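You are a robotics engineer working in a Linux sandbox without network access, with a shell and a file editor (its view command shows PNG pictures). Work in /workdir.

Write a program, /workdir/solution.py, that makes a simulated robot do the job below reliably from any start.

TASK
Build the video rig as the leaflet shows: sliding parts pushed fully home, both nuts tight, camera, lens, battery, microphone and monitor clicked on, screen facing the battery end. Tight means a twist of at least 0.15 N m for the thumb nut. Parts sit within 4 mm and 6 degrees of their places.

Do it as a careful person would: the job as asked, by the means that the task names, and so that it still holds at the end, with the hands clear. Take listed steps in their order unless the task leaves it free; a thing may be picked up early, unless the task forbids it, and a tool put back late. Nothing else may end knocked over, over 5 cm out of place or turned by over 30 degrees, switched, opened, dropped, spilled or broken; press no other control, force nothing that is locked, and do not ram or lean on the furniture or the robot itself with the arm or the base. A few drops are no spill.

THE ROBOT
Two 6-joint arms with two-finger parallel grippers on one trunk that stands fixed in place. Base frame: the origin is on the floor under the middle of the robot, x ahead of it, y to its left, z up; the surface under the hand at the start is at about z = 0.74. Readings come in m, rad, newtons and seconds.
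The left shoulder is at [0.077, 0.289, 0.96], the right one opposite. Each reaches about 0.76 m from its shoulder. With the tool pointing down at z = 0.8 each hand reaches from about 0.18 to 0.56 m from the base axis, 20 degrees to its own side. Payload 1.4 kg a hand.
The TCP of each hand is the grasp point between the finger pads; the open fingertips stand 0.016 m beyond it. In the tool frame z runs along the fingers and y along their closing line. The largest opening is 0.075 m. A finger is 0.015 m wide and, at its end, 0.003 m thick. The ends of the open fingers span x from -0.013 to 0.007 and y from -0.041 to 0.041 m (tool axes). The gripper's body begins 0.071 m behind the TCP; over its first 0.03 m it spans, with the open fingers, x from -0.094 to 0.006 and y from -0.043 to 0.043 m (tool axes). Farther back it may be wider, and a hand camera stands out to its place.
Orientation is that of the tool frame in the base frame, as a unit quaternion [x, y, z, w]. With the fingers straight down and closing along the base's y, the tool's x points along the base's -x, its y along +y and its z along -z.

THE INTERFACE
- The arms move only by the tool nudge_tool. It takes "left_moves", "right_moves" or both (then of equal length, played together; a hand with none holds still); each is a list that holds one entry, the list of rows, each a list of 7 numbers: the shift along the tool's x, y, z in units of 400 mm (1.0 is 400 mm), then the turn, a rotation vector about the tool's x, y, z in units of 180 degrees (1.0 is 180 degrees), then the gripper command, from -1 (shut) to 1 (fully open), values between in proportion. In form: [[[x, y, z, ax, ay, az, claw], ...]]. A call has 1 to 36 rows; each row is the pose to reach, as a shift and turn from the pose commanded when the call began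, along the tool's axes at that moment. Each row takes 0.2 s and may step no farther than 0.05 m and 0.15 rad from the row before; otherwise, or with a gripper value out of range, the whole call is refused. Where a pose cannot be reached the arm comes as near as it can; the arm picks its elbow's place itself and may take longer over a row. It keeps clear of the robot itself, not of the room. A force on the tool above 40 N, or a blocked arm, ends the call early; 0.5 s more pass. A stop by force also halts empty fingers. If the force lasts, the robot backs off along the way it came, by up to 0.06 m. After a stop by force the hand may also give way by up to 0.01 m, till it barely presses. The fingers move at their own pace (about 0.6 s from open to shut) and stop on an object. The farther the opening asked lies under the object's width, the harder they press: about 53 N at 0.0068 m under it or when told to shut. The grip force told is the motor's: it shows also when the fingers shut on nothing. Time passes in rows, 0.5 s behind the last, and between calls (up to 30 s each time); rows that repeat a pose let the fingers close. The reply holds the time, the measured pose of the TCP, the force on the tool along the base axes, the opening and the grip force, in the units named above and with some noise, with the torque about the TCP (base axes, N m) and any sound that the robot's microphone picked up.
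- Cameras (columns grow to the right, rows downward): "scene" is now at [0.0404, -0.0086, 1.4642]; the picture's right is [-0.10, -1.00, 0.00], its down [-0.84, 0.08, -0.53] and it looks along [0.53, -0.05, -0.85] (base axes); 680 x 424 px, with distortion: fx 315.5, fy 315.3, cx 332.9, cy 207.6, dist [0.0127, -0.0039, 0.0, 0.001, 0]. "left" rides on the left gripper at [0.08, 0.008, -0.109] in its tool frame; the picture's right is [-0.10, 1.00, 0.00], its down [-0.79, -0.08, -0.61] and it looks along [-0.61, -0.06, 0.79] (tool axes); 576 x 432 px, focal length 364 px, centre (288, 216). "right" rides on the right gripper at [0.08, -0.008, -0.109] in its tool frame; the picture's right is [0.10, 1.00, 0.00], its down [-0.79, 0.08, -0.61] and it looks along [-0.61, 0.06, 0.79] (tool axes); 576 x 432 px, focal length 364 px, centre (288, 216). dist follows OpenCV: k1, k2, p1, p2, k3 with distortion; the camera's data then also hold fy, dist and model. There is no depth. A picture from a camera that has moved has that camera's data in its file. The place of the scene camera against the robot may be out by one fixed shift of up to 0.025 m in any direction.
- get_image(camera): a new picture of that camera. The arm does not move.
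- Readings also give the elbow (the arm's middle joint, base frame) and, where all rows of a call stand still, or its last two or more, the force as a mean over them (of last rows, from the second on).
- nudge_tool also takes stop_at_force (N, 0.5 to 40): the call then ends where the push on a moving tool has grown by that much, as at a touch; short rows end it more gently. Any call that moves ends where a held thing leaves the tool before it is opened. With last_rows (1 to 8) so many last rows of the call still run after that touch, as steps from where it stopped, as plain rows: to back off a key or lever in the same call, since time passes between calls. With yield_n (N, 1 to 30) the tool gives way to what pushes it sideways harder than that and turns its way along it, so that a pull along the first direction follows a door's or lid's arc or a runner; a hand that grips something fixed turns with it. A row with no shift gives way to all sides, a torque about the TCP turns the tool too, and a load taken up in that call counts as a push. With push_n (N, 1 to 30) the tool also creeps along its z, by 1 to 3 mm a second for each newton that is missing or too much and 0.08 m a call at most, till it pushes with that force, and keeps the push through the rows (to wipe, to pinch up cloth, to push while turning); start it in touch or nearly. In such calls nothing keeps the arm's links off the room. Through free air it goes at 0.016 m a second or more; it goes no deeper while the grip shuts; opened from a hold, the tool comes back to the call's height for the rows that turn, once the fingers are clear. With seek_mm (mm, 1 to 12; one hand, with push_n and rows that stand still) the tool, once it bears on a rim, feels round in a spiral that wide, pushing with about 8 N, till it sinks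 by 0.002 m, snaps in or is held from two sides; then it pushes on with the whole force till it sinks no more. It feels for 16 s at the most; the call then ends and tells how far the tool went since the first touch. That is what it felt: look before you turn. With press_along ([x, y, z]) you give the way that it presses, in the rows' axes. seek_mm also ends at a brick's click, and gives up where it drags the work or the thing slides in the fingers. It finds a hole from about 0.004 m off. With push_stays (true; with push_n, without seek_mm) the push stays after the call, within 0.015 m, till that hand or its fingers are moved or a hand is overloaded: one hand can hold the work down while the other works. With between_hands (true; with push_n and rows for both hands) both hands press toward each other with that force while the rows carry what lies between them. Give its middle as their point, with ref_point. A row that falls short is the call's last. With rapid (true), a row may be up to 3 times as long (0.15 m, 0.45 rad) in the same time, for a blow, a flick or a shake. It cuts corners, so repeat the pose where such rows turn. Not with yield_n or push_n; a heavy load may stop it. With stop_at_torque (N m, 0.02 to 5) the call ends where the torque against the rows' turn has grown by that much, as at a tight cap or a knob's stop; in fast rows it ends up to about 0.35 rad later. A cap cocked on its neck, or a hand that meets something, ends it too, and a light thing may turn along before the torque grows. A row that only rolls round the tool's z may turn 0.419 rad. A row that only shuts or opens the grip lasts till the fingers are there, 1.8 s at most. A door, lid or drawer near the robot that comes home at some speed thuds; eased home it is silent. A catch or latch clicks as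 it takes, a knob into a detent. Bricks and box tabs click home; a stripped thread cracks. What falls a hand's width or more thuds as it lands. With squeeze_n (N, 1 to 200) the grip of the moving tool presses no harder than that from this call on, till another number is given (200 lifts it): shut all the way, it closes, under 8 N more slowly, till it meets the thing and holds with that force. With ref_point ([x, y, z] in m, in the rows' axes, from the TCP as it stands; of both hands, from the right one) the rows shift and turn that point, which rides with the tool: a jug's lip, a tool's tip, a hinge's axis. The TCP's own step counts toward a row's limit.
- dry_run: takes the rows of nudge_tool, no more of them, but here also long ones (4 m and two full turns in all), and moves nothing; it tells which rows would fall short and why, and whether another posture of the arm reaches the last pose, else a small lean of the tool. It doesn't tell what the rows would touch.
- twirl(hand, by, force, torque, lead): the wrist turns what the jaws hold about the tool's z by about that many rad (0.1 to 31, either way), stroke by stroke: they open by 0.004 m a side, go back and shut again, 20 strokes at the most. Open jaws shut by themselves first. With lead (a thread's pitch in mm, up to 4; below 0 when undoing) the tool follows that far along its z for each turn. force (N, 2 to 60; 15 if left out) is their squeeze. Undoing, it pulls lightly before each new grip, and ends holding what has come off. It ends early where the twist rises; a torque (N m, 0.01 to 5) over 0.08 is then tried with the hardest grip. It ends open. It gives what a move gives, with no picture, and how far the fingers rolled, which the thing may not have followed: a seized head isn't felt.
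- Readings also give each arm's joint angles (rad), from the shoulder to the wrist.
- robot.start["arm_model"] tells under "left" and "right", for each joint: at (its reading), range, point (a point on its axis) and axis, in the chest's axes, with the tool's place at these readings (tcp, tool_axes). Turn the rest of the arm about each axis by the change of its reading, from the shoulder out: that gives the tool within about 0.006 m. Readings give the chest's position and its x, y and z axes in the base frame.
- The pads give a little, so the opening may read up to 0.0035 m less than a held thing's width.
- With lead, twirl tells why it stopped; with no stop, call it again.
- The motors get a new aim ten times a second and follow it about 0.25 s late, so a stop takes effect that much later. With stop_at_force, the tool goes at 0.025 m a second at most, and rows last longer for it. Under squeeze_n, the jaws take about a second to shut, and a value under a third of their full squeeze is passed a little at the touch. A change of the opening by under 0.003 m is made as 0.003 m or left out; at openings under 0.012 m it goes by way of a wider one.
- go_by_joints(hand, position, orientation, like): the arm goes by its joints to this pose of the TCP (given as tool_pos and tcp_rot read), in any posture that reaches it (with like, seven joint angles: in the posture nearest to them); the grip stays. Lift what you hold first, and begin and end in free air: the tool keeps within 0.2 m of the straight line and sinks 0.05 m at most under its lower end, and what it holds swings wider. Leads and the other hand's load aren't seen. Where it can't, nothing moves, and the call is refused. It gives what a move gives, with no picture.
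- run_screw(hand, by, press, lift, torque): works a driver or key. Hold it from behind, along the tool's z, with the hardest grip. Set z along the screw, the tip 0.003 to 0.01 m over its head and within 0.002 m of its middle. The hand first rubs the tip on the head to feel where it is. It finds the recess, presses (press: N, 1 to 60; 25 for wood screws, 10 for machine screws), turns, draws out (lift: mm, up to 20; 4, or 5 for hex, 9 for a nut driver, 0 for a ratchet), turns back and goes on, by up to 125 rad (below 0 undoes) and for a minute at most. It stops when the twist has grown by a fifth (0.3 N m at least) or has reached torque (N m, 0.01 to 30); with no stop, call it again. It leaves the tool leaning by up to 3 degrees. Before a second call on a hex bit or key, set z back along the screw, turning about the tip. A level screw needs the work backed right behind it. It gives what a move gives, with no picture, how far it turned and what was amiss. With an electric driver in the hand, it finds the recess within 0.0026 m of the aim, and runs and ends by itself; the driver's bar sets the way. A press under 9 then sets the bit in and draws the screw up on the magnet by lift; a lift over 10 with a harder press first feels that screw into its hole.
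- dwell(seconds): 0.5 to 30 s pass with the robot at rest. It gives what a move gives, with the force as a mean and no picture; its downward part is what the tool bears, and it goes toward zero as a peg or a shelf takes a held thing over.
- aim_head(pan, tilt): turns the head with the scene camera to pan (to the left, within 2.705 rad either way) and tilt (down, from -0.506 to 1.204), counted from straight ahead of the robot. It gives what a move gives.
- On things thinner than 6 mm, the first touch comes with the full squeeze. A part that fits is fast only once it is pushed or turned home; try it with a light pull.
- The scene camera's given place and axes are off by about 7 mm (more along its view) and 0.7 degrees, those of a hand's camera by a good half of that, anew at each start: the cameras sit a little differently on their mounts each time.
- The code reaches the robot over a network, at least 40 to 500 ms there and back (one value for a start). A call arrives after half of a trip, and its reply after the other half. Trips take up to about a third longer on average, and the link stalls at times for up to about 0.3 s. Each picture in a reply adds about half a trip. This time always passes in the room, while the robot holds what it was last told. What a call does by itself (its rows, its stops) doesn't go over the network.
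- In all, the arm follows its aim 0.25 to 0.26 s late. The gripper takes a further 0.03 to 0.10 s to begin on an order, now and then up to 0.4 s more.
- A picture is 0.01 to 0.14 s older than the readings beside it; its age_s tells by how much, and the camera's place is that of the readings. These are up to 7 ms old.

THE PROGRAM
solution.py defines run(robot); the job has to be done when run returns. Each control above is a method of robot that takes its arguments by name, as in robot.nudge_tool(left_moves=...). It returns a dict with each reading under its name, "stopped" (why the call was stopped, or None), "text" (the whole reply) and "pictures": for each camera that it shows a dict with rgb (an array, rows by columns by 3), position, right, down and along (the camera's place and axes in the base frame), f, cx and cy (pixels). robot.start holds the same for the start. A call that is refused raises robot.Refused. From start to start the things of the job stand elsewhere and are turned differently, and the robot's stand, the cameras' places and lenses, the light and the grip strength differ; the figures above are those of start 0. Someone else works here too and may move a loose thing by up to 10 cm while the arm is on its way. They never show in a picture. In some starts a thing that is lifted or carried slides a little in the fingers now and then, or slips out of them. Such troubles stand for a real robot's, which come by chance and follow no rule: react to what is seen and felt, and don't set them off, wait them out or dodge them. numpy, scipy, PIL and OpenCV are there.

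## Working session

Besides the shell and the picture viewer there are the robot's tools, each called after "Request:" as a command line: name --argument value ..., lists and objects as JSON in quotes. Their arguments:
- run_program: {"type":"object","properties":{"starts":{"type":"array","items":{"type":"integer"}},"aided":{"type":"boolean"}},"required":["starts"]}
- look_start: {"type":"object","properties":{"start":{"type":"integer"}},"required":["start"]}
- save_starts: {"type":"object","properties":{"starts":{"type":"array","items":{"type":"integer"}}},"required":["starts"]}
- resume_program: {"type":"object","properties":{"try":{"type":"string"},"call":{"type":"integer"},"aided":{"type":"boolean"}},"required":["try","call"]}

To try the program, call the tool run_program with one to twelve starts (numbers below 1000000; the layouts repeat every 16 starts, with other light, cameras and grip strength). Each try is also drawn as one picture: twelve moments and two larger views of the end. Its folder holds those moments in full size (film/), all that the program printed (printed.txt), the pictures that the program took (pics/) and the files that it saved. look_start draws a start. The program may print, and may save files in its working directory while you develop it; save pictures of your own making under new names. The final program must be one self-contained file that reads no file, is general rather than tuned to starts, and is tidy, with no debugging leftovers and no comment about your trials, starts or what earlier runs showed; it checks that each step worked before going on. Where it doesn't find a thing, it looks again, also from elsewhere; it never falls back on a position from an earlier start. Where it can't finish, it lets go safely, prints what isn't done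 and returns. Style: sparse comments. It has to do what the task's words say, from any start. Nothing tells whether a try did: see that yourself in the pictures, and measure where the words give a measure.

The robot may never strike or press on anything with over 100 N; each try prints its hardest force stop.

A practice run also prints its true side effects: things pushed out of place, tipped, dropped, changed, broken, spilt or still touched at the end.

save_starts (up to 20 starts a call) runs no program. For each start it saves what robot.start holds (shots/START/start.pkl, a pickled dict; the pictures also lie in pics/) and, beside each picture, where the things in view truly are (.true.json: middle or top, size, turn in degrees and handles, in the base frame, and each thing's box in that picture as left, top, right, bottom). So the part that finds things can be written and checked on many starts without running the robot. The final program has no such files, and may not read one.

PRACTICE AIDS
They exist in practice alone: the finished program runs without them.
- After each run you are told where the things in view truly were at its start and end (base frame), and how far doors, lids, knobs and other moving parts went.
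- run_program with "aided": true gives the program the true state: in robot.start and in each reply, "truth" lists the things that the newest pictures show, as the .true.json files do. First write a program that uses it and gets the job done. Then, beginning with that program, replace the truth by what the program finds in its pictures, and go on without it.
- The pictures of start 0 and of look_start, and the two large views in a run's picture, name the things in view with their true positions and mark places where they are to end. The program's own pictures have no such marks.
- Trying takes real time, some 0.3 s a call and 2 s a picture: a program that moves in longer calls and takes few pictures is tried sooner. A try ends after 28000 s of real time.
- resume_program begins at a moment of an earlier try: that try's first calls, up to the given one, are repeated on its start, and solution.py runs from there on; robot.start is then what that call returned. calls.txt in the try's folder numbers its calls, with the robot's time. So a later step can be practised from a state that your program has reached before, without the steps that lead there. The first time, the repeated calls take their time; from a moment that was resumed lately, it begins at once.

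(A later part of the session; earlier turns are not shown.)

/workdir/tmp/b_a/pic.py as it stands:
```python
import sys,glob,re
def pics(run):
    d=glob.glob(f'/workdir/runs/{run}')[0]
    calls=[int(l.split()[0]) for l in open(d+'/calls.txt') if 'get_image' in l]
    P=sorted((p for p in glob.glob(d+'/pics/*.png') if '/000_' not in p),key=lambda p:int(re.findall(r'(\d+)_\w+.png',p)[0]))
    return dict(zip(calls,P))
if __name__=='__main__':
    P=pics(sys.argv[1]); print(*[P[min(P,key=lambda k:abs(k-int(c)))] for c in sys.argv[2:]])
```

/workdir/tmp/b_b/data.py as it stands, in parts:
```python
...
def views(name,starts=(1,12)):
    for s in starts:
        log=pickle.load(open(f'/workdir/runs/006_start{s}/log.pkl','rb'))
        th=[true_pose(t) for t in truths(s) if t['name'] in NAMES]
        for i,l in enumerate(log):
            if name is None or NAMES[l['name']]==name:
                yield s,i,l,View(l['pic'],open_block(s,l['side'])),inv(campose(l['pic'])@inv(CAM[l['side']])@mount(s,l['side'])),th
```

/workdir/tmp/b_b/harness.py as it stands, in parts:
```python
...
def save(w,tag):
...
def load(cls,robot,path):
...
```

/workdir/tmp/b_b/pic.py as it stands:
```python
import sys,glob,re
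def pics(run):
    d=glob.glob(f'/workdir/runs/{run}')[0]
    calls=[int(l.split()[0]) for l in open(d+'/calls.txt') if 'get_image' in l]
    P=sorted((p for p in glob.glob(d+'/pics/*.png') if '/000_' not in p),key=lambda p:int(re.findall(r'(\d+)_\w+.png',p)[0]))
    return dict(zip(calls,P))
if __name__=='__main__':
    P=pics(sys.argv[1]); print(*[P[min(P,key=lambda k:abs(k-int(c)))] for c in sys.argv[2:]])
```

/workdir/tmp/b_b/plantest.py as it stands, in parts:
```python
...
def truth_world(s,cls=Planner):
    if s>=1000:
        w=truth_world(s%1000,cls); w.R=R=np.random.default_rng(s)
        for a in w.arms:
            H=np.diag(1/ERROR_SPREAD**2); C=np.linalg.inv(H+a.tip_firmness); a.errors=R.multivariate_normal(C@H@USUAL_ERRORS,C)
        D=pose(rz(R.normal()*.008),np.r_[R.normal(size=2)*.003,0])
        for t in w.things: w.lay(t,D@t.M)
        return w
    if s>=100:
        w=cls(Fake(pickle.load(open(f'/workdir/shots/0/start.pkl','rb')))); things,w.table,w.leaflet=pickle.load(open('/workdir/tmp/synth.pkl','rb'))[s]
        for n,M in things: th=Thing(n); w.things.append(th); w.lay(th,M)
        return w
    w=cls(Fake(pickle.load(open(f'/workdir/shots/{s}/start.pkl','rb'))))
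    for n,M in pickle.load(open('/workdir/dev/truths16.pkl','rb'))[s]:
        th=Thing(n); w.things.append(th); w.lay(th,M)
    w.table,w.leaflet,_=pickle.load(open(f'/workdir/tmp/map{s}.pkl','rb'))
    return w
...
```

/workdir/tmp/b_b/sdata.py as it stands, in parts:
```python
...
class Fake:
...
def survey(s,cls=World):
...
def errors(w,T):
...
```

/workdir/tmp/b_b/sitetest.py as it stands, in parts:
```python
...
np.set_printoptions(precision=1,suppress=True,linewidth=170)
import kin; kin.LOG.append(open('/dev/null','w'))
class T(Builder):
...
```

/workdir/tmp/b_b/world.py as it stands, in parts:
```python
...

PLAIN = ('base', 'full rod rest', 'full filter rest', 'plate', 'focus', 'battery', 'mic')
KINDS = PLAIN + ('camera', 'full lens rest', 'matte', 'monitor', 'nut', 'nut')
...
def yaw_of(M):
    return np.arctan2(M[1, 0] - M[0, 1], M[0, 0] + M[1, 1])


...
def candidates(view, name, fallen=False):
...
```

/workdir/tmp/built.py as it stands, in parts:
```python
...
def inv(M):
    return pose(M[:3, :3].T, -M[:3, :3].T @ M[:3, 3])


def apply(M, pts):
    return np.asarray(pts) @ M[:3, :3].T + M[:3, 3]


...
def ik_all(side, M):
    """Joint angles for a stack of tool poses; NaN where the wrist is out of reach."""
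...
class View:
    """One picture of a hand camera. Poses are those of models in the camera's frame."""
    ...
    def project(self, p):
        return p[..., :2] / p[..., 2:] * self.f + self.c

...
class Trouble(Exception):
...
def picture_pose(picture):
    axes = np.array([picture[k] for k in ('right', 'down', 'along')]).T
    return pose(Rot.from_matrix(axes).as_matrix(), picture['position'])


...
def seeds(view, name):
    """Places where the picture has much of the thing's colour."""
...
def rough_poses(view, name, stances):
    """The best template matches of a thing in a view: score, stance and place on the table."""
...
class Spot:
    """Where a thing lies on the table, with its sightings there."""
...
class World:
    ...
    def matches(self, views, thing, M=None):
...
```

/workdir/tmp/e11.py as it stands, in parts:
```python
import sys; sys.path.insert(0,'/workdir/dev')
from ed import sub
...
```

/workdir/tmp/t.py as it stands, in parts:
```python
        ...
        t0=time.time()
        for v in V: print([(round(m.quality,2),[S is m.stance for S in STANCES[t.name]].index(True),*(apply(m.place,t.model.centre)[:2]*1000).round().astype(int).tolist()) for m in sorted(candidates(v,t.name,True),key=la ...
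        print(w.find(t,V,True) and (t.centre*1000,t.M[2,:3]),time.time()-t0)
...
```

View /workdir/tmp/m.png

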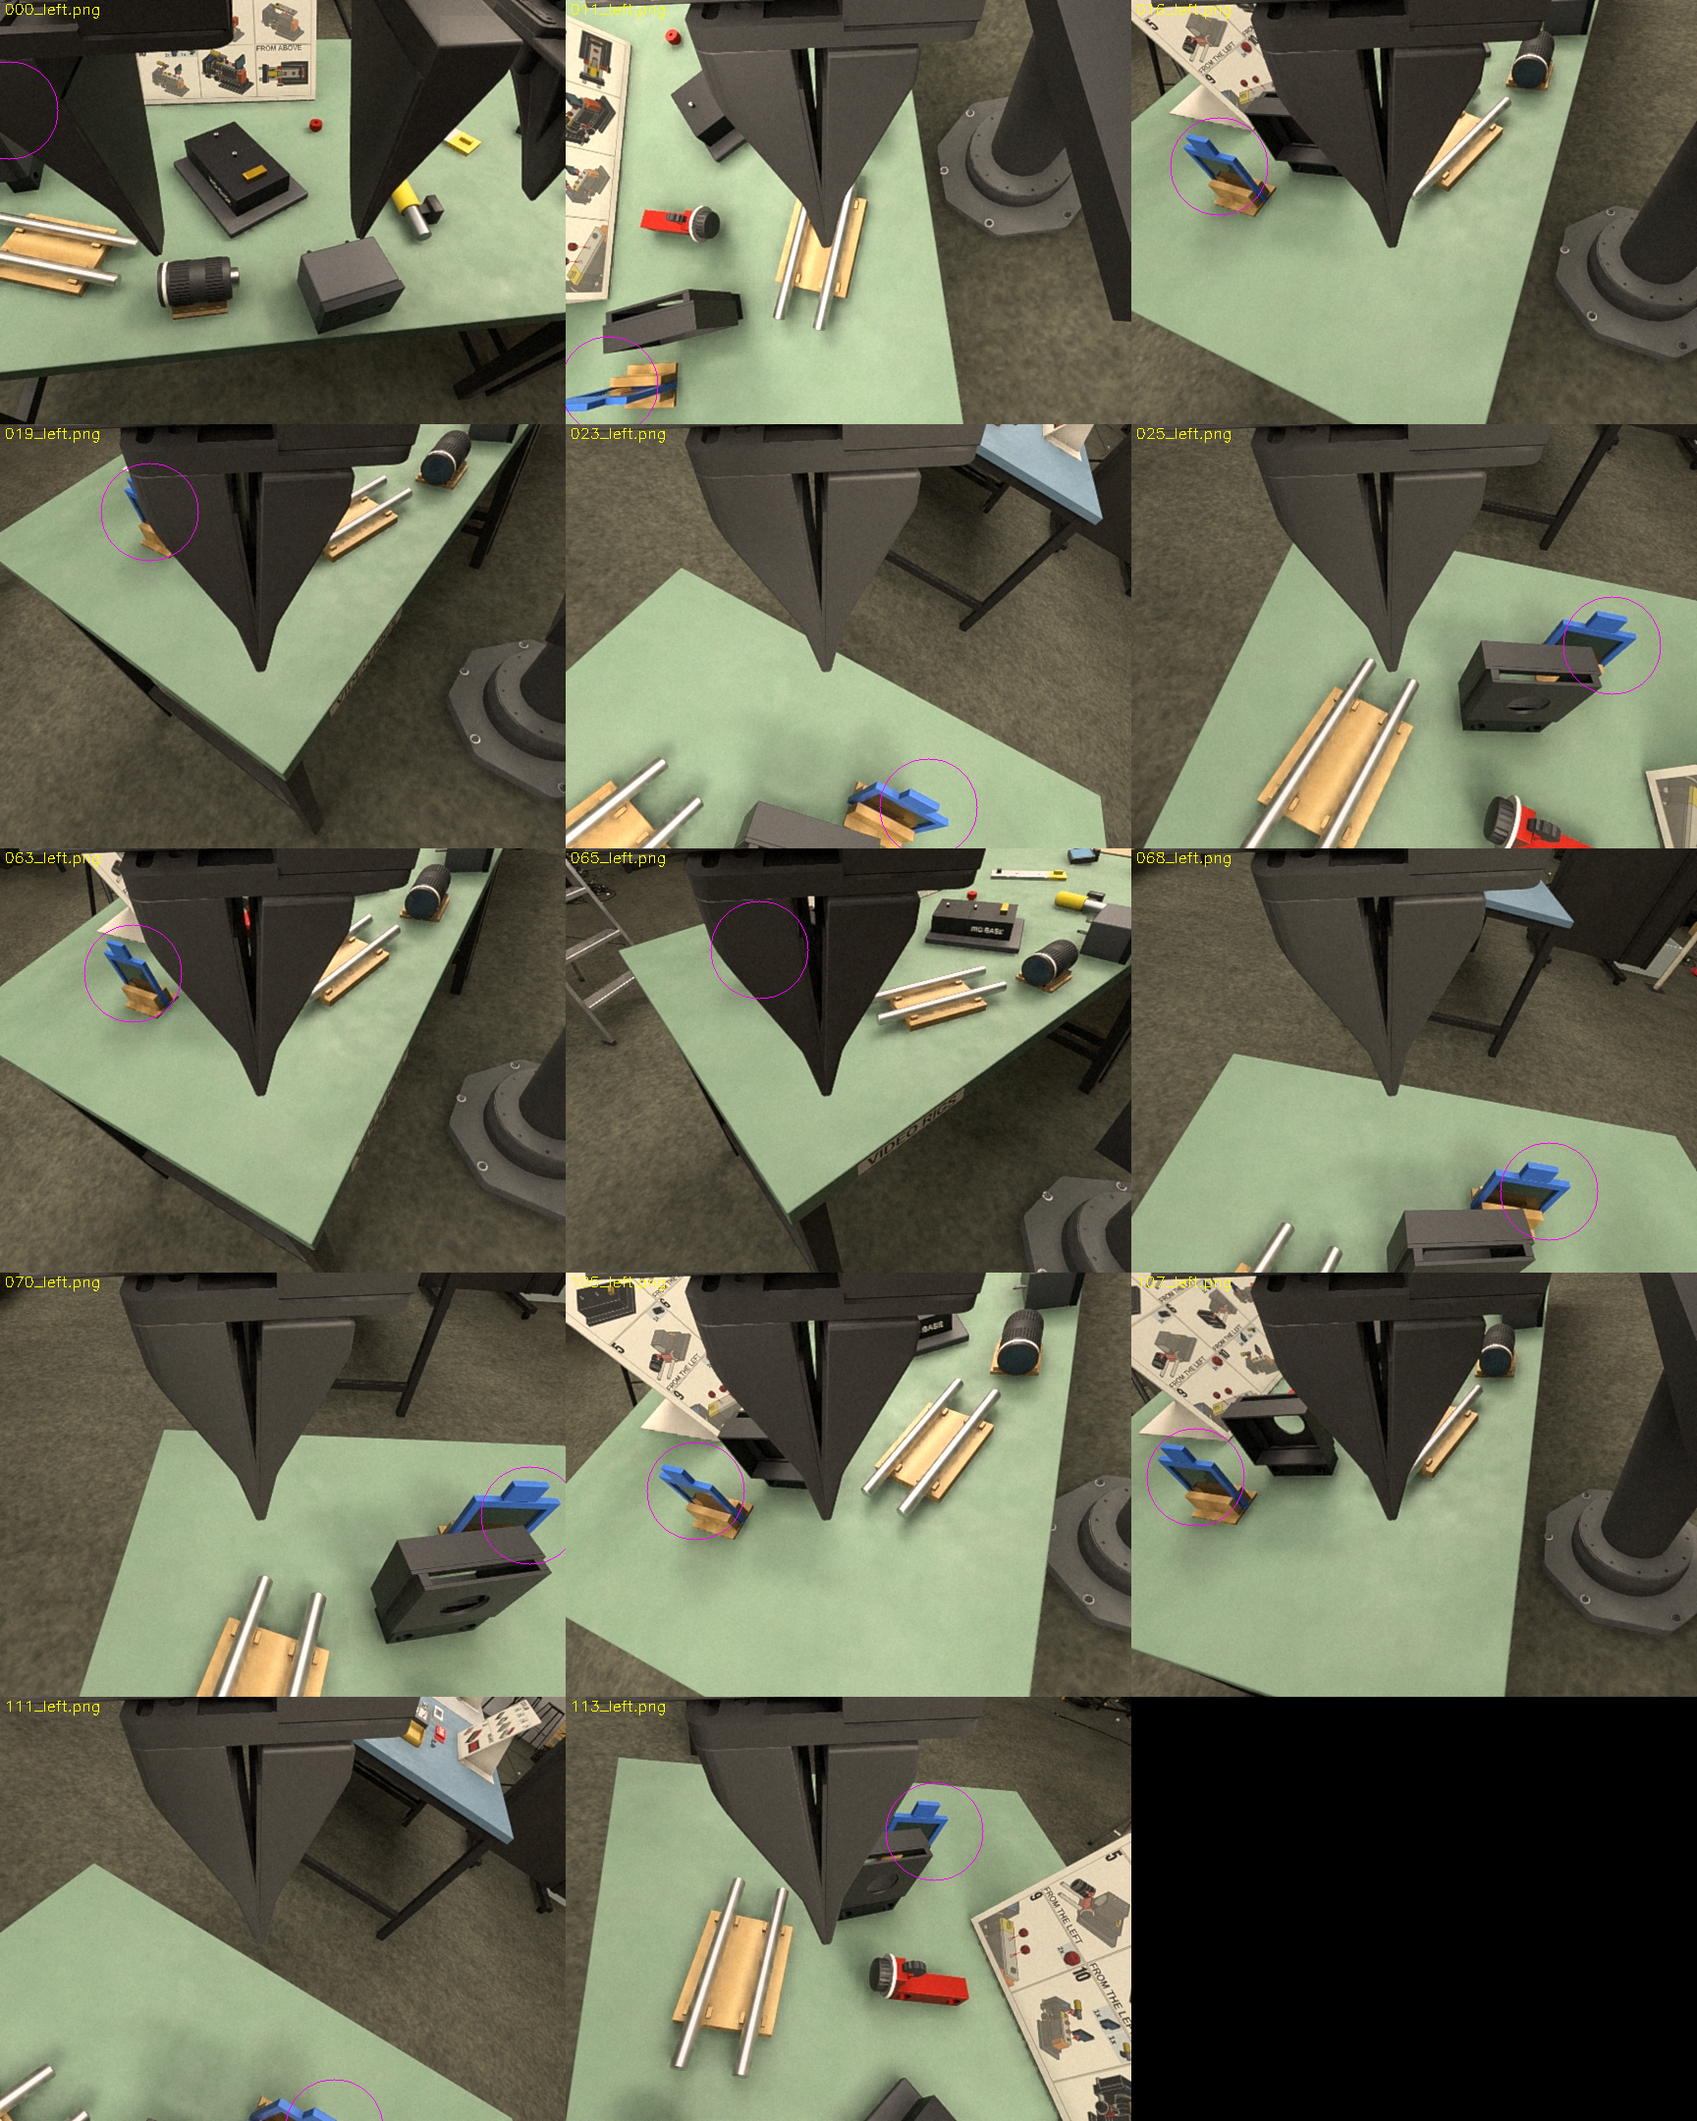

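```bash
cd /workdir/dev; cat > ../tmp/g3.py <<'E'
import sys,json,glob; sys.path.insert(0,'/workdir/dev')
from world import *
from PIL import Image
PAL=np.array([(0,160,0),(40,40,40),(230,230,230),(255,0,0),(255,140,0),(255,255,0),(130,90,50),(0,0,255),(120,200,255),(255,0,255),(0,0,0)],np.uint8)
ims=[]
for n in (16,63,105,107):
    f=f'/workdir/runs/049_start112/pics/{n:03d}_left.png'
    p=json.load(open(f[:-4]+'.json')); p['rgb']=np.array(Image.open(f).convert('RGB')); v=View(p); v.pose=picture_pose(p)
    u,w=v.project(apply(inv(v.pose),(0.669,0.473,0.78))).astype(int)
    print(n,v.gain.round(2),[s.round(2).tolist() for s in seeds(v,'full filter rest')],[(round(float(s),2),round(np.degrees(yaw_of(P)))) for s,k,P in rough_poses(v,'full filter rest',[0])],[(round(m.score,2),round(float(m.colours),2),round(m.quality,2)) for m in candidates(v,'full filter rest')])
    cut=lambda a:cv2.resize(a[w-60:w+60,u-60:u+60][::-1,::-1],(360,360),interpolation=cv2.INTER_NEAREST)
    ims.append(np.vstack([cut(p['rgb']),cut(PAL[v.classes])]))
Image.fromarray(np.hstack(ims)).save('/workdir/tmp/m.png')
E
python ../tmp/g3.py | sed 's/np.float64//g'; grep -n "rest\|filter" models.py | cut -c1-220
```

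```text
16 [1.1  0.99 0.97] [[0.73, 0.44, 0.76]] [(0.73, 95), (0.73, -85)] [((0.67), 0.8, (0.48)), ((0.66), 0.8, (0.48))]
63 [1.1  0.99 0.96] [[0.74, 0.43, 0.76]] [] []
105 [1.16 1.04 1.01] [[0.72, 0.45, 0.76]] [] []
107 [1.05 0.95 0.92] [[0.74, 0.43, 0.76]] [] []
16:    'filter': [box(pm(3.5), pm(40), (0, 79), 'blue'), box(pm(3.6), pm(16), (79, 101), 'blue', 1.2),
37:    'rod rest': [box(pm(60), pm(45), (0, 11.6), 'wood'),
39:    'lens rest': [box(pm(30), pm(30), (0, 4), 'wood'), box(pm(30), (17, 23), (4, 13), 'wood'),
41:    'filter rest': [box(pm(25), pm(35), (0, 4.3), 'wood'), box((4.3, 14), pm(35), (4.3, 29.7), 'wood'),
44:# What lies on each rest to begin with, and where on it, in mm.
45:CRADLED = {'rod rest': [('rod', (0, 25, 19.1)), ('rod', (0, -25, 19.1))], 'lens rest': [('lens', (35.5, 0, 30))],
46:           'filter rest': [('filter', (0, 0, 4.4))]}
47:for rest, parts in CRADLED.items():
48:    SHAPES['full ' + rest] = sum((at(SHAPES[name], *place) for name, place in parts), SHAPES[rest])
```

View /workdir/tmp/m.png

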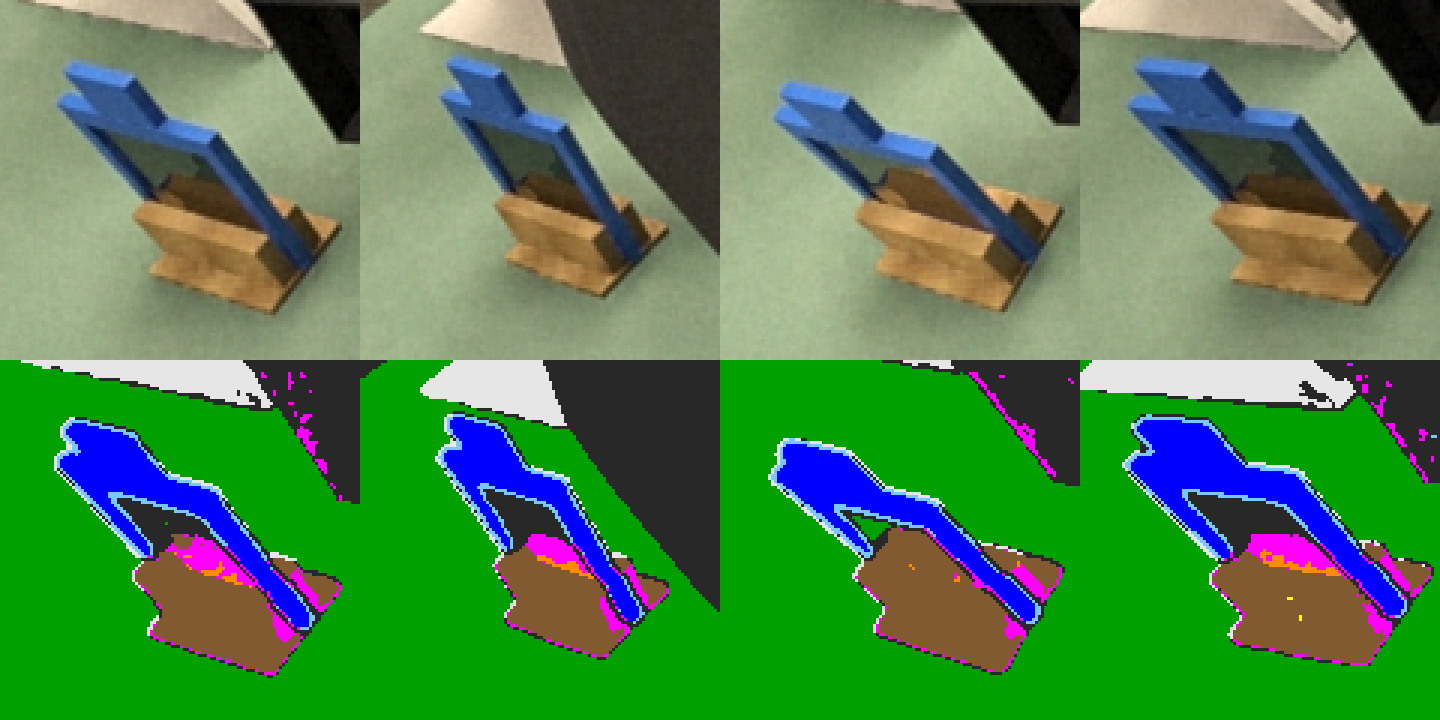

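Request:
save_starts --starts '[108,109,110,111,112,113,114,115,116,117,118,119,92,93,94,95,96,97,98,80]'

```text
shots/108: start.pkl, pics/000_scene.true.json, pics/000_right.true.json, pics/000_left.true.json
shots/109: start.pkl, pics/000_scene.true.json, pics/000_right.true.json, pics/000_left.true.json
shots/110: start.pkl, pics/000_scene.true.json, pics/000_right.true.json, pics/000_left.true.json
shots/111: start.pkl, pics/000_scene.true.json, pics/000_right.true.json, pics/000_left.true.json
shots/112: start.pkl, pics/000_scene.true.json, pics/000_right.true.json, pics/000_left.true.json
shots/113: start.pkl, pics/000_scene.true.json, pics/000_right.true.json, pics/000_left.true.json
shots/114: start.pkl, pics/000_scene.true.json, pics/000_right.true.json, pics/000_left.true.json
shots/115: start.pkl, pics/000_scene.true.json, pics/000_right.true.json, pics/000_left.true.json
shots/116: start.pkl, pics/000_scene.true.json, pics/000_right.true.json, pics/000_left.true.json
shots/117: start.pkl, pics/000_scene.true.json, pics/000_right.true.json, pics/000_left.true.json
shots/118: start.pkl, pics/000_scene.true.json, pics/000_right.true.json, pics/000_left.true.json
shots/119: start.pkl, pics/000_scene.true.json, pics/000_right.true.json, pics/000_left.true.json
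shots/92: start.pkl, pics/000_scene.true.json, pics/000_right.true.json, pics/000_left.true.json
shots/93: start.pkl, pics/000_scene.true.json, pics/000_right.true.json, pics/000_left.true.json
shots/94: start.pkl, pics/000_scene.true.json, pics/000_right.true.json, pics/000_left.true.json
shots/95: start.pkl, pics/000_scene.true.json, pics/000_right.true.json, pics/000_left.true.json
shots/96: start.pkl, pics/000_scene.true.json, pics/000_right.true.json, pics/000_left.true.json
shots/97: start.pkl, pics/000_scene.true.json, pics/000_right.true.json, pics/000_left.true.json
shots/98: start.pkl, pics/000_scene.true.json, pics/000_right.true.json, pics/000_left.true.json
shots/80: start.pkl, pics/000_scene.true.json, pics/000_right.true.json, pics/000_left.true.json
```

```bash
cd /workdir/dev; cat sdata.py data.py | cut -c1-220; sed -n 1,129p vision.py; sed -n 203,379p vision.py
```

```text
import sys; sys.path.insert(0,'/workdir/dev')
from world import *
from data import NAMES,true_pose,draw,sheet
import pickle,glob,time
class Fake:
    def __init__(s,start): s.start=start
def survey(s,cls=World):
    st,log=pickle.load(open(glob.glob(f'/workdir/runs/01[345]_start{s}/log.pkl')[0],'rb'))
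    w=cls(Fake(st)); V=[]
    for a in w.arms:
        side=a.side; L=[l for l in log if l['side']==side]
        a.mount=find_mount(side,[(View(st['pictures'][side]),0.075)]+[(View(l['pic']),l['width']) for l in L[:2]],a.mount)
        V+=[HandView(a,l['pic'],l['read'],l['width']) for l in L[:-1]]
    T={}
    for l in log:
        for t in l['truth']:
            if t['name'] in NAMES: T[t['name'],tuple(np.round(t['centre'],2))]=t
    return w,V,[true_pose(t) for t in T.values()]
def errors(w,T):
    out=[]
    for t in w.things:
        if not t.carrier: out.append(t.name+':MISSING'); continue
        c=[(np.linalg.norm(t.centre-apply(M,t.model.centre)),M) for n,M in T if n==t.name]
        if not c: out.append(t.name+':?'); continue
        d,M=min(c,key=lambda c:c[0]); a=gap(M,t.M)[1]
        if t.name in('rod','filter','battery') or 'rest' in t.name: a=min(a,gap(M@pose(rz(PI)),t.M)[1])
        if t.name=='nut': a=0
        out.append(f"{t.name[:5]}:{d*1000:.0f}/{np.degrees(a):.0f}")
    return ' '.join(out)
if __name__=='__main__':
  for s in map(int,sys.argv[1:]):
    w,V,T=survey(s); t0=time.time()
    first=w.calibrate(V); w.things=[Thing(n) for n in KINDS]; w.take_stock(V)
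    w.spots=[p for p in w.spots if p not in first]; adjust(w.arms,w.spots,3); w.map_table(V)
    print(s,round(time.time()-t0),errors(w,T)); print('   edge',round(min(w.from_edge(t.centre) for t in w.things if t.carrier),3),w.from_edge(np.array([[0.2,0],[0.4,-0.5],[0.4,0.6]])).round(2))
import sys; sys.path.insert(0,'/workdir/dev')
import pickle
from hand import *
from explore import truths,CAM
NAMES={'rig base':'base','support rod':'rod','focus unit':'focus','matte box':'matte','filter frame':'filter','top plate':'plate','box camera':'camera','camera lens':'lens','rig battery':'battery','thumb nut':'nut','came
def campose(p): return pose(Rot.from_matrix(np.array([p['right'],p['down'],p['along']]).T).as_matrix(),p['position'])
def true_pose(t):
    n=NAMES[t['name']]; y=np.radians(t['yaw']); k=np.radians(t['tilt']); R=rz(y)
    if t['tilt']>45:
        if n in('camera','mic'): R=R@rx(k)
        if n=='rod': R=rz(y-PI/2)
        if n=='lens': R=rz(y+PI/2)
        if n=='battery': R=R@ry(k)
        if n=='monitor': R=R@ry(k)@rz(PI)
    return n,pose(R,np.array(t['centre'])-R@MODELS[n].centre)
import functools
@functools.cache
def mount(s,side):
    d=pickle.load(open(f'/workdir/shots/{s}/start.pkl','rb'))
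    return find_mount(side,[(View(d['pictures'][side]),0.075)],CAM[side])
@functools.cache
def open_block(s,side):
    d=pickle.load(open(f'/workdir/shots/{s}/start.pkl','rb'))
    return hand_depth(d['pictures'][side],side,0.075,mount(s,side))
def draw(view,bodies,sc=2,crop=None,gamma=0.55,others=True):
    im=cv2.resize((255*(view.rgb[...,::-1]/255)**gamma).astype(np.uint8),None,fx=sc,fy=sc,interpolation=cv2.INTER_CUBIC)
    pts=[]
    for k,(m,M) in enumerate(bodies):
        e=Edges(view,m,M,[b for j,b in enumerate(bodies) if j!=k] if others else [],5)
        if e.n<8: continue
        w=e.match(M,0.8)[3]
        for uv,ww in zip(e.uv,w):
            x,y=np.rint((uv+0.5)*sc-0.5).astype(int); im[y:y+2,x:x+2]=(0,255,0) if ww>0.4 else (255,0,255)
        if crop==k: pts=e.uv
    if crop is not None and len(pts):
        lo,hi=pts.min(0),pts.max(0); c=(lo+hi)/2*sc; h=(hi-lo).max()*sc*0.55+8
        im=cv2.getRectSubPix(im,(int(2*h),int(2*h)),tuple(map(float,c)))
    return im[::-1,::-1].copy()
def sheet(ims,out,cols=4,size=400):
    ims=[cv2.resize(i,(size,int(size*ims[0].shape[0]/ims[0].shape[1])),interpolation=cv2.INTER_AREA) for i in ims]
    while len(ims)%cols: ims.append(ims[0]*0)
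    cv2.imwrite(out,np.vstack([np.hstack(ims[i:i+cols]) for i in range(0,len(ims),cols)]))
def views(name,starts=(1,12)):
    for s in starts:
        log=pickle.load(open(f'/workdir/runs/006_start{s}/log.pkl','rb'))
        th=[true_pose(t) for t in truths(s) if t['name'] in NAMES]
        for i,l in enumerate(log):
            if name is None or NAMES[l['name']]==name:
                yield s,i,l,View(l['pic'],open_block(s,l['side'])),inv(campose(l['pic'])@inv(CAM[l['side']])@mount(s,l['side'])),th
import functools
import numpy as np
import cv2
from kin import *
from shapes import *
from models import *

TABLE = 0.74


class Model:
    """Axis-aligned boxes and cylinders, with points sampled along their edges."""

    def __init__(self, solids, spacing=0.0015):
        self.solids = solids
        self.lo, self.hi = (np.array([s['span'][k] for s in solids]) for k in (0, 1))
        self.axis = np.array([s['axis'] for s in solids])
        self.paint = np.array([PAINT.index(s['colour']) for s in solids])
        self.round = np.array([s['round'] for s in solids])
        self.flat = np.array([s['flat'] for s in solids])
        self.centre = (self.lo.min(0) + self.hi.max(0)) / 2
        self.size = self.hi.max(0) - self.lo.min(0)
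        self.radius = np.linalg.norm(self.size) / 2
        edges = [e + (k,) for k, s in enumerate(solids) for e in self._edges(s, spacing)]
        self.p, self.t, self.n1, self.n2 = (
            np.vstack([np.broadcast_to(e[i], e[0].shape) for e in edges]) for i in range(4))
        self.solid = np.concatenate([np.full(len(e[0]), e[4]) for e in edges])
        self.group = np.concatenate([np.full(len(e[0]), g) for g, e in enumerate(edges)])
        self.spacing = spacing
        self.skin = np.vstack([self._skin(s) for s in solids if not s['flat']])

    @staticmethod
    def _skin(s):
        h = np.diff(s['span'], axis=0)[0] / 2
        u = np.stack(np.meshgrid(*[np.linspace(-1, 1, int(k / 0.006) + 3) for k in h]), -1).reshape(-1, 3)
        u = u[np.abs(u).max(1) > 0.999]
        if s['axis'] >= 0:
            ring = np.arange(3) != s['axis']
            u[:, ring] /= np.maximum(np.linalg.norm(u[:, ring], axis=1, keepdims=True), 1)
        return s['span'].mean(0) + u * h

    def distance(self, p):
        k = self.flat == 0
        c, half, axis = p[:, None] - (self.lo + self.hi)[k] / 2, (self.hi - self.lo)[k] / 2, self.axis[k]
        d = np.abs(c) - half
        for i in np.flatnonzero(axis >= 0):
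            d[:, i, axis[i] - 1] = np.hypot(c[:, i, axis[i] - 1], c[:, i, axis[i] - 2]) - half[i, axis[i] - 1]
            d[:, i, axis[i] - 2] = -1
        return (np.sqrt(np.sum(np.maximum(d, 0) ** 2, 2)) + np.minimum(d.max(2), 0)).min(1)

    @staticmethod
    def _edges(s, spacing):
        c, h, E = s['span'].mean(0), np.diff(s['span'], axis=0)[0] / 2, np.eye(3)
        face = np.sign(s['flat']) * E[abs(s['flat']) - 1]
        out = []
        if s['axis'] < 0:
            for a in range(3):
                n = max(int(2 * (h[a] - s['round']) / spacing) - 1, 1)
                along = ((np.arange(n) + 1) / (n + 1) * 2 - 1)[:, None] * (h[a] - s['round']) * E[a]
                for n1 in (E[a - 1], -E[a - 1]):
                    for n2 in (E[a - 2], -E[a - 2]):
                        if not s['flat']:
                            out.append((c + h * (n1 + n2) + along, E[a], n1, n2))
                        elif (n1 + n2) @ face > 0.5:
                            out.append((c + h * (n1 + n2) + along, E[a], face, face))
        else:
            a = s['axis']
            n = max(int(2 * PI * h[a - 1] / spacing / 4), 3)
            for end in [face] if s['flat'] else [E[a], -E[a]]:
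                for quarter in range(4):
                    phi = (quarter + (np.arange(n) + 0.5) / n)[:, None] * PI / 2
                    out_n = np.cos(phi) * E[a - 2] + np.sin(phi) * E[a - 1]
                    out.append((c + h * (end + out_n), np.cross(E[a], out_n), end, end if s['flat'] else out_n))
        return out

    def outline(self, eye):
        """Edge points that face the eye: sharp places, rounded places, tangents, solids, groups, softness."""
        v = eye - self.p
        f1, f2 = np.sum(v * self.n1, 1), np.sum(v * self.n2, 1)
        n = np.where(((f1 > 0) & (f2 > 0))[:, None], self.n1 + self.n2,
                     np.abs(f2)[:, None] * self.n1 + np.abs(f1)[:, None] * self.n2)
        n /= np.linalg.norm(n, axis=1, keepdims=True) + 1e-12
        r = self.round[self.solid]
        keep = (f1 > 0) | (f2 > 0)
        parts = [[a[keep] for a in (self.p, self.p + r[:, None] * (n - self.n1 - self.n2), self.t, self.solid,
                                    self.group, r * ((f1 > 0) & (f2 > 0)))]]
        for k in np.flatnonzero((self.axis >= 0) & (self.flat == 0)):
            a, c, h = self.axis[k], (self.lo[k] + self.hi[k]) / 2, (self.hi[k] - self.lo[k]) / 2
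            e = np.eye(3)[a]
            d = (eye - c) * (1 - e)
            cos = h[a - 1] / max(np.linalg.norm(d), 1e-9)
            if cos < 0.95:
                m = max(int(2 * (h[a] - self.round[k]) / self.spacing) - 1, 1)
                along = ((np.arange(m) + 1) / (m + 1) * 2 - 1)[:, None] * (h[a] - self.round[k]) * e
                for sign in (1, -1):
                    p = c + along + h[a - 1] * (cos * unit(d) + sign * np.sqrt(1 - cos ** 2) * np.cross(e, unit(d)))
                    parts.append([p, p, np.tile(e, (m, 1)), np.full(m, k),
                                  np.full(m, self.group[-1] + 2 * k + 1 + (sign > 0)), np.zeros(m)])
        return [np.concatenate(a) for a in zip(*parts)]

    def cast(self, o, D):
        """First hit of rays from o: distance, solid and surface normal."""
        Dn = np.where(np.abs(D) < 1e-9, 1e-9, D)
        t1, t2 = (self.lo - o)[None] / Dn[:, None], (self.hi - o)[None] / Dn[:, None]
        near, far = np.minimum(t1, t2), np.maximum(t1, t2)
        for k in np.flatnonzero(self.axis >= 0):
            i, j = self.axis[k] - 1, self.axis[k] - 2
            c = o - (self.lo[k] + self.hi[k]) / 2
            a, b = Dn[:, i] ** 2 + Dn[:, j] ** 2, Dn[:, i] * c[i] + Dn[:, j] * c[j]
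            disc = b * b - a * (c[i] ** 2 + c[j] ** 2 - (self.hi[k, i] - self.lo[k, i]) ** 2 / 4)
            root = np.sqrt(np.maximum(disc, 0))
            near[:, k, i] = near[:, k, j] = np.where(disc > 0, (-b - root) / a, np.inf)
            far[:, k, i] = far[:, k, j] = (root - b) / a
        enter = np.maximum(np.maximum(near[..., 0], near[..., 1]), near[..., 2])
        leave = np.minimum(np.minimum(far[..., 0], far[..., 1]), far[..., 2])
        enter[(enter > leave) | (enter < 0)] = np.inf
        k, rows = enter.argmin(1), np.arange(len(D))
        t, face = enter[rows, k], near[rows, k].argmax(1)
        face = np.where(self.flat[k] != 0, np.abs(self.flat[k]) - 1, face)
        normal = -np.eye(3)[face] * np.sign(Dn)
        curved = (self.axis[k] >= 0) & (face != self.axis[k]) & np.isfinite(t)
        kc = k[curved]
        radial = (o + D[curved] * t[curved, None] - (self.lo[kc] + self.hi[kc]) / 2) * (1 - np.eye(3)[self.axis[kc]])
        normal[curved] = radial / np.linalg.norm(radial, axis=1, keepdims=True)
        return t, k, normal


MODELS = {name: Model(solids) for name, solids in SHAPES.items()}

def cast_rays(D, bodies):
    depth, body, solid = np.full(len(D), np.inf), np.full(len(D), -1), np.full(len(D), -1)
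    normal, paint, norm2 = np.zeros((len(D), 3)), np.zeros(len(D), int), np.sum(D * D, 1)
    for b, (model, M) in enumerate(bodies):
        c = apply(M, model.centre)
        near = np.flatnonzero(c @ c - np.maximum(D @ c, 0) ** 2 / norm2 < model.radius ** 2)
        if len(near):
            t, k, n = model.cast(-M[:3, :3].T @ M[:3, 3], D[near] @ M[:3, :3])
            hit = t < depth[near]
            i = near[hit]
            depth[i], body[i], solid[i], paint[i] = t[hit], b, k[hit], model.paint[k[hit]]
            normal[i] = n[hit] @ M[:3, :3].T
    return depth, body, solid, normal, paint


class Profiles:
    """Points of a model, with the picture's edges found along their normals."""

    def measure(self, view, M, p, t, group, reach, colour, vague, soft):
        self.view, self.reach, self.n, self.p, self.group = view, reach, len(p), p, group
        if self.n < 8:
            return
        P = apply(M, p)
        self.uv, T, self.N, _ = view.directions(P, t @ M[:3, :3].T)
        self.px_per_m = view.f / P[:, 2]
        self.blur = soft * self.px_per_m
        d = np.arange(-reach - 2, reach + 2.01, 0.5)
        line = self.uv[:, None] + d[None, :, None] * self.N[:, None]
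        strip = sum(view.sample(view.soft, line + s * T[:, None]) for s in (-1.5, 0, 1.5)) / 3
        grad = strip[:, 4:] - strip[:, :-4]
        level = (strip[:, 4:] + strip[:, :-4]).mean(2) / 2
        change = colour[1] - colour[0]
        size = np.linalg.norm(change, axis=1)
        sure = (size > 0.55 * np.linalg.norm(colour, axis=2).min(0) + 12) & ~vague
        along = np.einsum('ndc,nc->nd', grad, change / (size[:, None] + 1e-9))
        g = np.where(sure[:, None], np.maximum(along, -0.15 * along), np.linalg.norm(grad, axis=2))
        g[~view.inside(line[:, 2:-2], 1) | (view.block_depth(line[:, 2:-2]) < P[:, 2:] + 0.004)] = 0
        half = np.where(sure[:, None], np.maximum(0.13 * size[:, None], 4), 0) + 2.5 + 0.05 * level
        mid = g[:, 1:-1]
        peak = (mid > g[:, :-2]) & (mid >= g[:, 2:]) & (g[:, :-2] > 0) & (g[:, 2:] > 0)
        bend = np.minimum(g[:, :-2] - 2 * mid + g[:, 2:], -1e-6)
        place = d[3:-3] + 0.25 * np.clip((g[:, :-2] - g[:, 2:]) / bend, -1, 1)
        worth = np.where(peak, mid ** 2 / (mid ** 2 + half[:, 1:-1] ** 2), 0)
        best = np.argsort(-(worth * (1 + 0.001 * mid)), axis=1)[:, :4 + reach // 3]
        self.place, self.worth = np.take_along_axis(place, best, 1), np.take_along_axis(worth, best, 1)

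    def offsets(self, M):
        """Shift of each point along its normal at pose M, and its derivative by a twist in the model's frame."""
        P = apply(M, self.p)
        v = self.view
        g = np.column_stack([self.N, -np.sum(self.N * P[:, :2], 1) / P[:, 2]]) * (v.f / P[:, 2:]) @ M[:3, :3]
        return np.sum((v.project(P) - self.uv) * self.N, 1), np.hstack([g, np.cross(self.p, g)])

    def match(self, M, sigma):
        """Residuals, weights and derivatives for the likeliest picture edge at each point."""
        d, J = self.offsets(M)
        r = self.place - d[:, None]
        w = self.worth * np.exp(-0.5 * r ** 2 / (sigma ** 2 + (0.4 * self.blur[:, None]) ** 2))
        k, rows = w.argmax(1), np.arange(self.n)
        r, w = r[rows, k], w[rows, k]
        count = np.bincount(self.group, w)[self.group]
        bias = 0.15 ** 2 + (0.00012 * self.px_per_m) ** 2 + (0.35 * self.blur) ** 2
        return r, w / (0.3 + count * bias), J, w

    def table(self, sigma):
        grid = np.arange(-self.reach, self.reach + 0.01, 0.5)
        off = grid[None, :, None] - self.place[:, None]
        return (self.worth[:, None] * np.exp(-0.5 * off ** 2 / sigma ** 2)).max(2)


class Edges(Profiles):
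    """The edges of a model that show at pose M among the other bodies."""

    def __init__(self, view, model, M, others=(), reach=8, most=700):
        sharp, p, t, solid, group, soft = model.outline(-M[:3, :3].T @ M[:3, 3])
        P = apply(M, p)
        i = np.flatnonzero(P[:, 2] > 0.03)
        i = i[view.inside(view.project(P[i]), 3)]
        i = i[view.block_depth(view.project(P[i])) > P[i, 2] + 0.004]
        i = thin(i, 2 * most)
        S = apply(M, sharp[i])
        at, _, N, length = view.directions(S, t[i] @ M[:3, :3].T)
        depth, body, hit, normal, paint, colour = (
            a.reshape((2, len(i)) + a.shape[1:])
            for a in view.cast(np.vstack([at - 0.6 * N, at + 0.6 * N]), [(model, M), *others]))
        own = (body == 0) & (hit == solid[i]) & (np.abs(depth - S[:, 2]) < 0.006)
        level = np.abs(np.minimum(depth[0], 9) - np.minimum(depth[1], 9)) < 0.003
        same = (paint[0] == paint[1]) & (np.sum(normal[0] * normal[1], 1) > 0.9) & level
        hidden = (depth < S[:, 2] - np.where(body > 0, 0.001, 0.006)).any(0)
        ok = thin(np.flatnonzero(own.any(0) & ~hidden & ~same & (length > 0.25)), most)
        i, self.solid = i[ok], solid[i[ok]]
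        vague = np.isin(paint[:, ok], [PAINT.index('steel'), PAINT.index('open')]).any(0)
        self.measure(view, M, p[i], t[i], group[i], reach, colour[:, ok], vague, soft[i])
        # The outline as a whole may look a little wider or narrower than it is, most of all on mirroring steel.
        self.swell = np.where(vague, 0.0005, 0.00012) * np.subtract(*own[:, ok].astype(int)) * view.f / S[ok, 2]


def thin(items, most):
    return items if len(items) <= most else items[np.linspace(0, len(items) - 1, most).astype(int)]


def moved(M, twist):
    return M @ pose(rexp(twist[3:]), twist[:3])


def twist_between(A, B):
    D = inv(A) @ B
    return np.r_[D[:3, 3], rlog(D[:3, :3])]


def adjoint(M):
    """Takes twists from M's own frame to the frame it is given in."""
    R, A = M[:3, :3], np.zeros((6, 6))
    A[:3, :3] = A[3:, 3:] = R
    A[:3, 3:] = np.cross(M[:3, 3], R.T).T
    return A


def spread(shift, turn):
    return np.diag(np.r_[np.ones(3) * shift, np.ones(3) * turn] ** 2)


RNG = np.random.default_rng(0)


def search(view, model, M, cov, others):
    """Annealed random search over poses near M for the best edge match."""
    probe = Edges(view, model, M, others, 2, 100)
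    if probe.n < 8:
        return M
    J = probe.offsets(M)[1]
    reach = int(np.clip(2.5 * np.sqrt(np.einsum('ni,ij,nj->n', J, cov, J).mean()) + 3, 5, 36))
    e = Edges(view, model, M, others, reach, 260)
    if e.n < 8:
        return M
    J = e.offsets(M)[1]
    L = np.linalg.cholesky(cov + 1e-14 * np.eye(6))
    A = (J @ L).astype(np.float32)
    val, vec = np.linalg.eigh(A.T @ A / e.n)
    A, L, gain = A @ vec, L @ vec, np.sqrt(np.maximum(val, 1e-6))
    z = RNG.normal(size=(1500, 6)) * np.minimum(1, gain / 3)
    z[0] = 0
    base = np.arange(e.n) * (4 * reach + 1)
    for sigma in (max(reach / 7, 2), 2.5, 1.8, 1.3, 1.0):
        table = e.table(sigma)
        table -= 0.5 * table.mean(1, keepdims=True)
        table[:, [0, -1]] = 0
        table = table.ravel()
        for _ in range(2):
            idx = np.clip((z.astype(np.float32) @ A.T * 2 + 2 * reach + 0.5).astype(np.int32), 0, 4 * reach)
            score = table[idx + base].mean(1) - 0.004 * np.sum(z * z, 1)
            top = z[np.argsort(-score)[:40]]
            z = np.vstack([top, top[RNG.integers(0, 40, 500) // RNG.integers(1, 4, 500)]
                           + RNG.normal(size=(500, 6)) * np.minimum(0.5, 0.5 * sigma / gain)])
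    return moved(M, L @ z[0])


class Fit:
    """The pose of a model in a view, from a guess M with covariance cov (twists in the model's frame)."""

    def __init__(self, view, model, M, cov, others=(), wide=True):
        guess, prior = M, np.linalg.inv(cov + 1e-14 * np.eye(6))
        self.info, self.score, self.n = np.zeros((6, 6)), 0.0, 0
        if wide:
            M = search(view, model, M, cov, others)
        for sigmas in ((2.5, 2, 1.5, 1.2), (1.2, 1, 0.8, 0.8)):
            e = Edges(view, model, M, others, 5)
            if e.n < 8:
                break
            for sigma in sigmas:
                r, w, J, good = e.match(M, sigma)
                K = J.T * w - np.outer((w * e.swell) @ J, w * e.swell) / (1 + w @ e.swell ** 2)
                self.info = K @ J
                M = moved(M, np.linalg.solve(self.info + prior, K @ r - prior @ twist_between(guess, M)))
            self.score, self.n, self.edges = good.mean(), e.n, e
            self.pull = K @ e.match(M, 0.8)[0]
        self.M, self.cov = M, np.linalg.inv(self.info + prior)
```

```bash
cd /workdir/dev; export OMP_NUM_THREADS=1 OPENBLAS_NUM_THREADS=1; cat > replay.py <<'E'
# replays the survey of recorded runs: python replay.py 049_start112 ...
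import sys; sys.path.insert(0,'/workdir/dev')
from job import *
from sdata import Fake,errors,pickle,glob,time
from pic import pics
from PIL import Image
import json,kin; kin.LOG.append(open('/dev/null','w')); cv2.setNumThreads(1)
TR=pickle.load(open('/workdir/dev/truths16.pkl','rb'))
def load(f):
    p=json.load(open(f[:-4]+'.json')); p['rgb']=np.array(Image.open(f).convert('RGB')); return p
class S(Builder):
    def shot(s,arm,f,width=0.0):
        p=load(f); return p,ik_all(arm.side,picture_pose(p)@inv(s.m0[arm.side])),width
    def sweep(s,arm,poses):
        fs,s.files=s.files[:len(poses)],s.files[len(poses):]
        if len(fs)<len(poses) or any(arm.side not in f for f in fs): raise Trouble('no more')
        s.n+=1; return [s.shot(arm,f,0.075*(i==0 and s.n<3)) for i,f in enumerate(fs)]
    def find(s,t,views,last=None):
        ok=super().find(t,views,last); s.views=views
        s.sup[t.name]=round(float(sum(m.shown*(m.quality-.28) for m in s.matches(views,t))),2) if ok else -1
        return ok
def world(run):
    n=int(run.split('start')[1]); w=S(Fake(pickle.load(open(f'/workdir/shots/{n}/start.pkl','rb'))))
    w.files,w.n,w.sup,w.m0=list(pics(run).values()),0,{},{a.side:a.mount for a in w.arms}; return w,n
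if __name__=='__main__':
  for run in sys.argv[1:]:
    t0=time.time(); w,n=world(run)
    try: w.survey()
    except Trouble as e: print(e,end=' ')
    E=[e for e in errors(w,TR[n%16]).replace('s :','sR:').replace('d r:','dR:').split() if '/' not in e or int(e.split(':')[1].split('/')[0])>13 or int(e.split('/')[1])>8]
    print(n,n%16,'sweeps',w.n,round(time.time()-t0),*E,{k:v for k,v in w.sup.items() if v<0.6},flush=True)
E
cat > ../tmp/g4.py <<'E'
from replay import *
w,n=world('049_start112')
try: w.survey()
except Trouble as e: print(e)
print(errors(w,TR[0]))
t=[t for t in w.things if not t.carrier][0]
for v in w.views:
    for m in candidates(v,t.name)[:1]:
        sp=Spot(t.model,m.place,m.stance)
        print(w.views.index(v),round(m.quality,2),(apply(m.place,t.model.centre)*1000).round(),round(np.degrees(yaw_of(m.place))),[(w.views.index(x.view),round(float(x.shown),2),round(float(x.score),2),round(float(x.colours),2),round(float(x.quality),2)) for x in w.matches(w.views,t,sp.M)])
E
cp ../tmp/g4.py g4.py; python g4.py; rm g4.py
```

```text
not found: full filter rest
base:6/0 rod r:4/0 full filter rest:MISSING plate:5/0 focus:10/1 batte:5/0 mic:7/0 camer:6/1 lens :3/0 matte:8/0 monit:6/0 nut:6/0 nut:9/0 rod:4/0 rod:3/0 lens:3/1
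```

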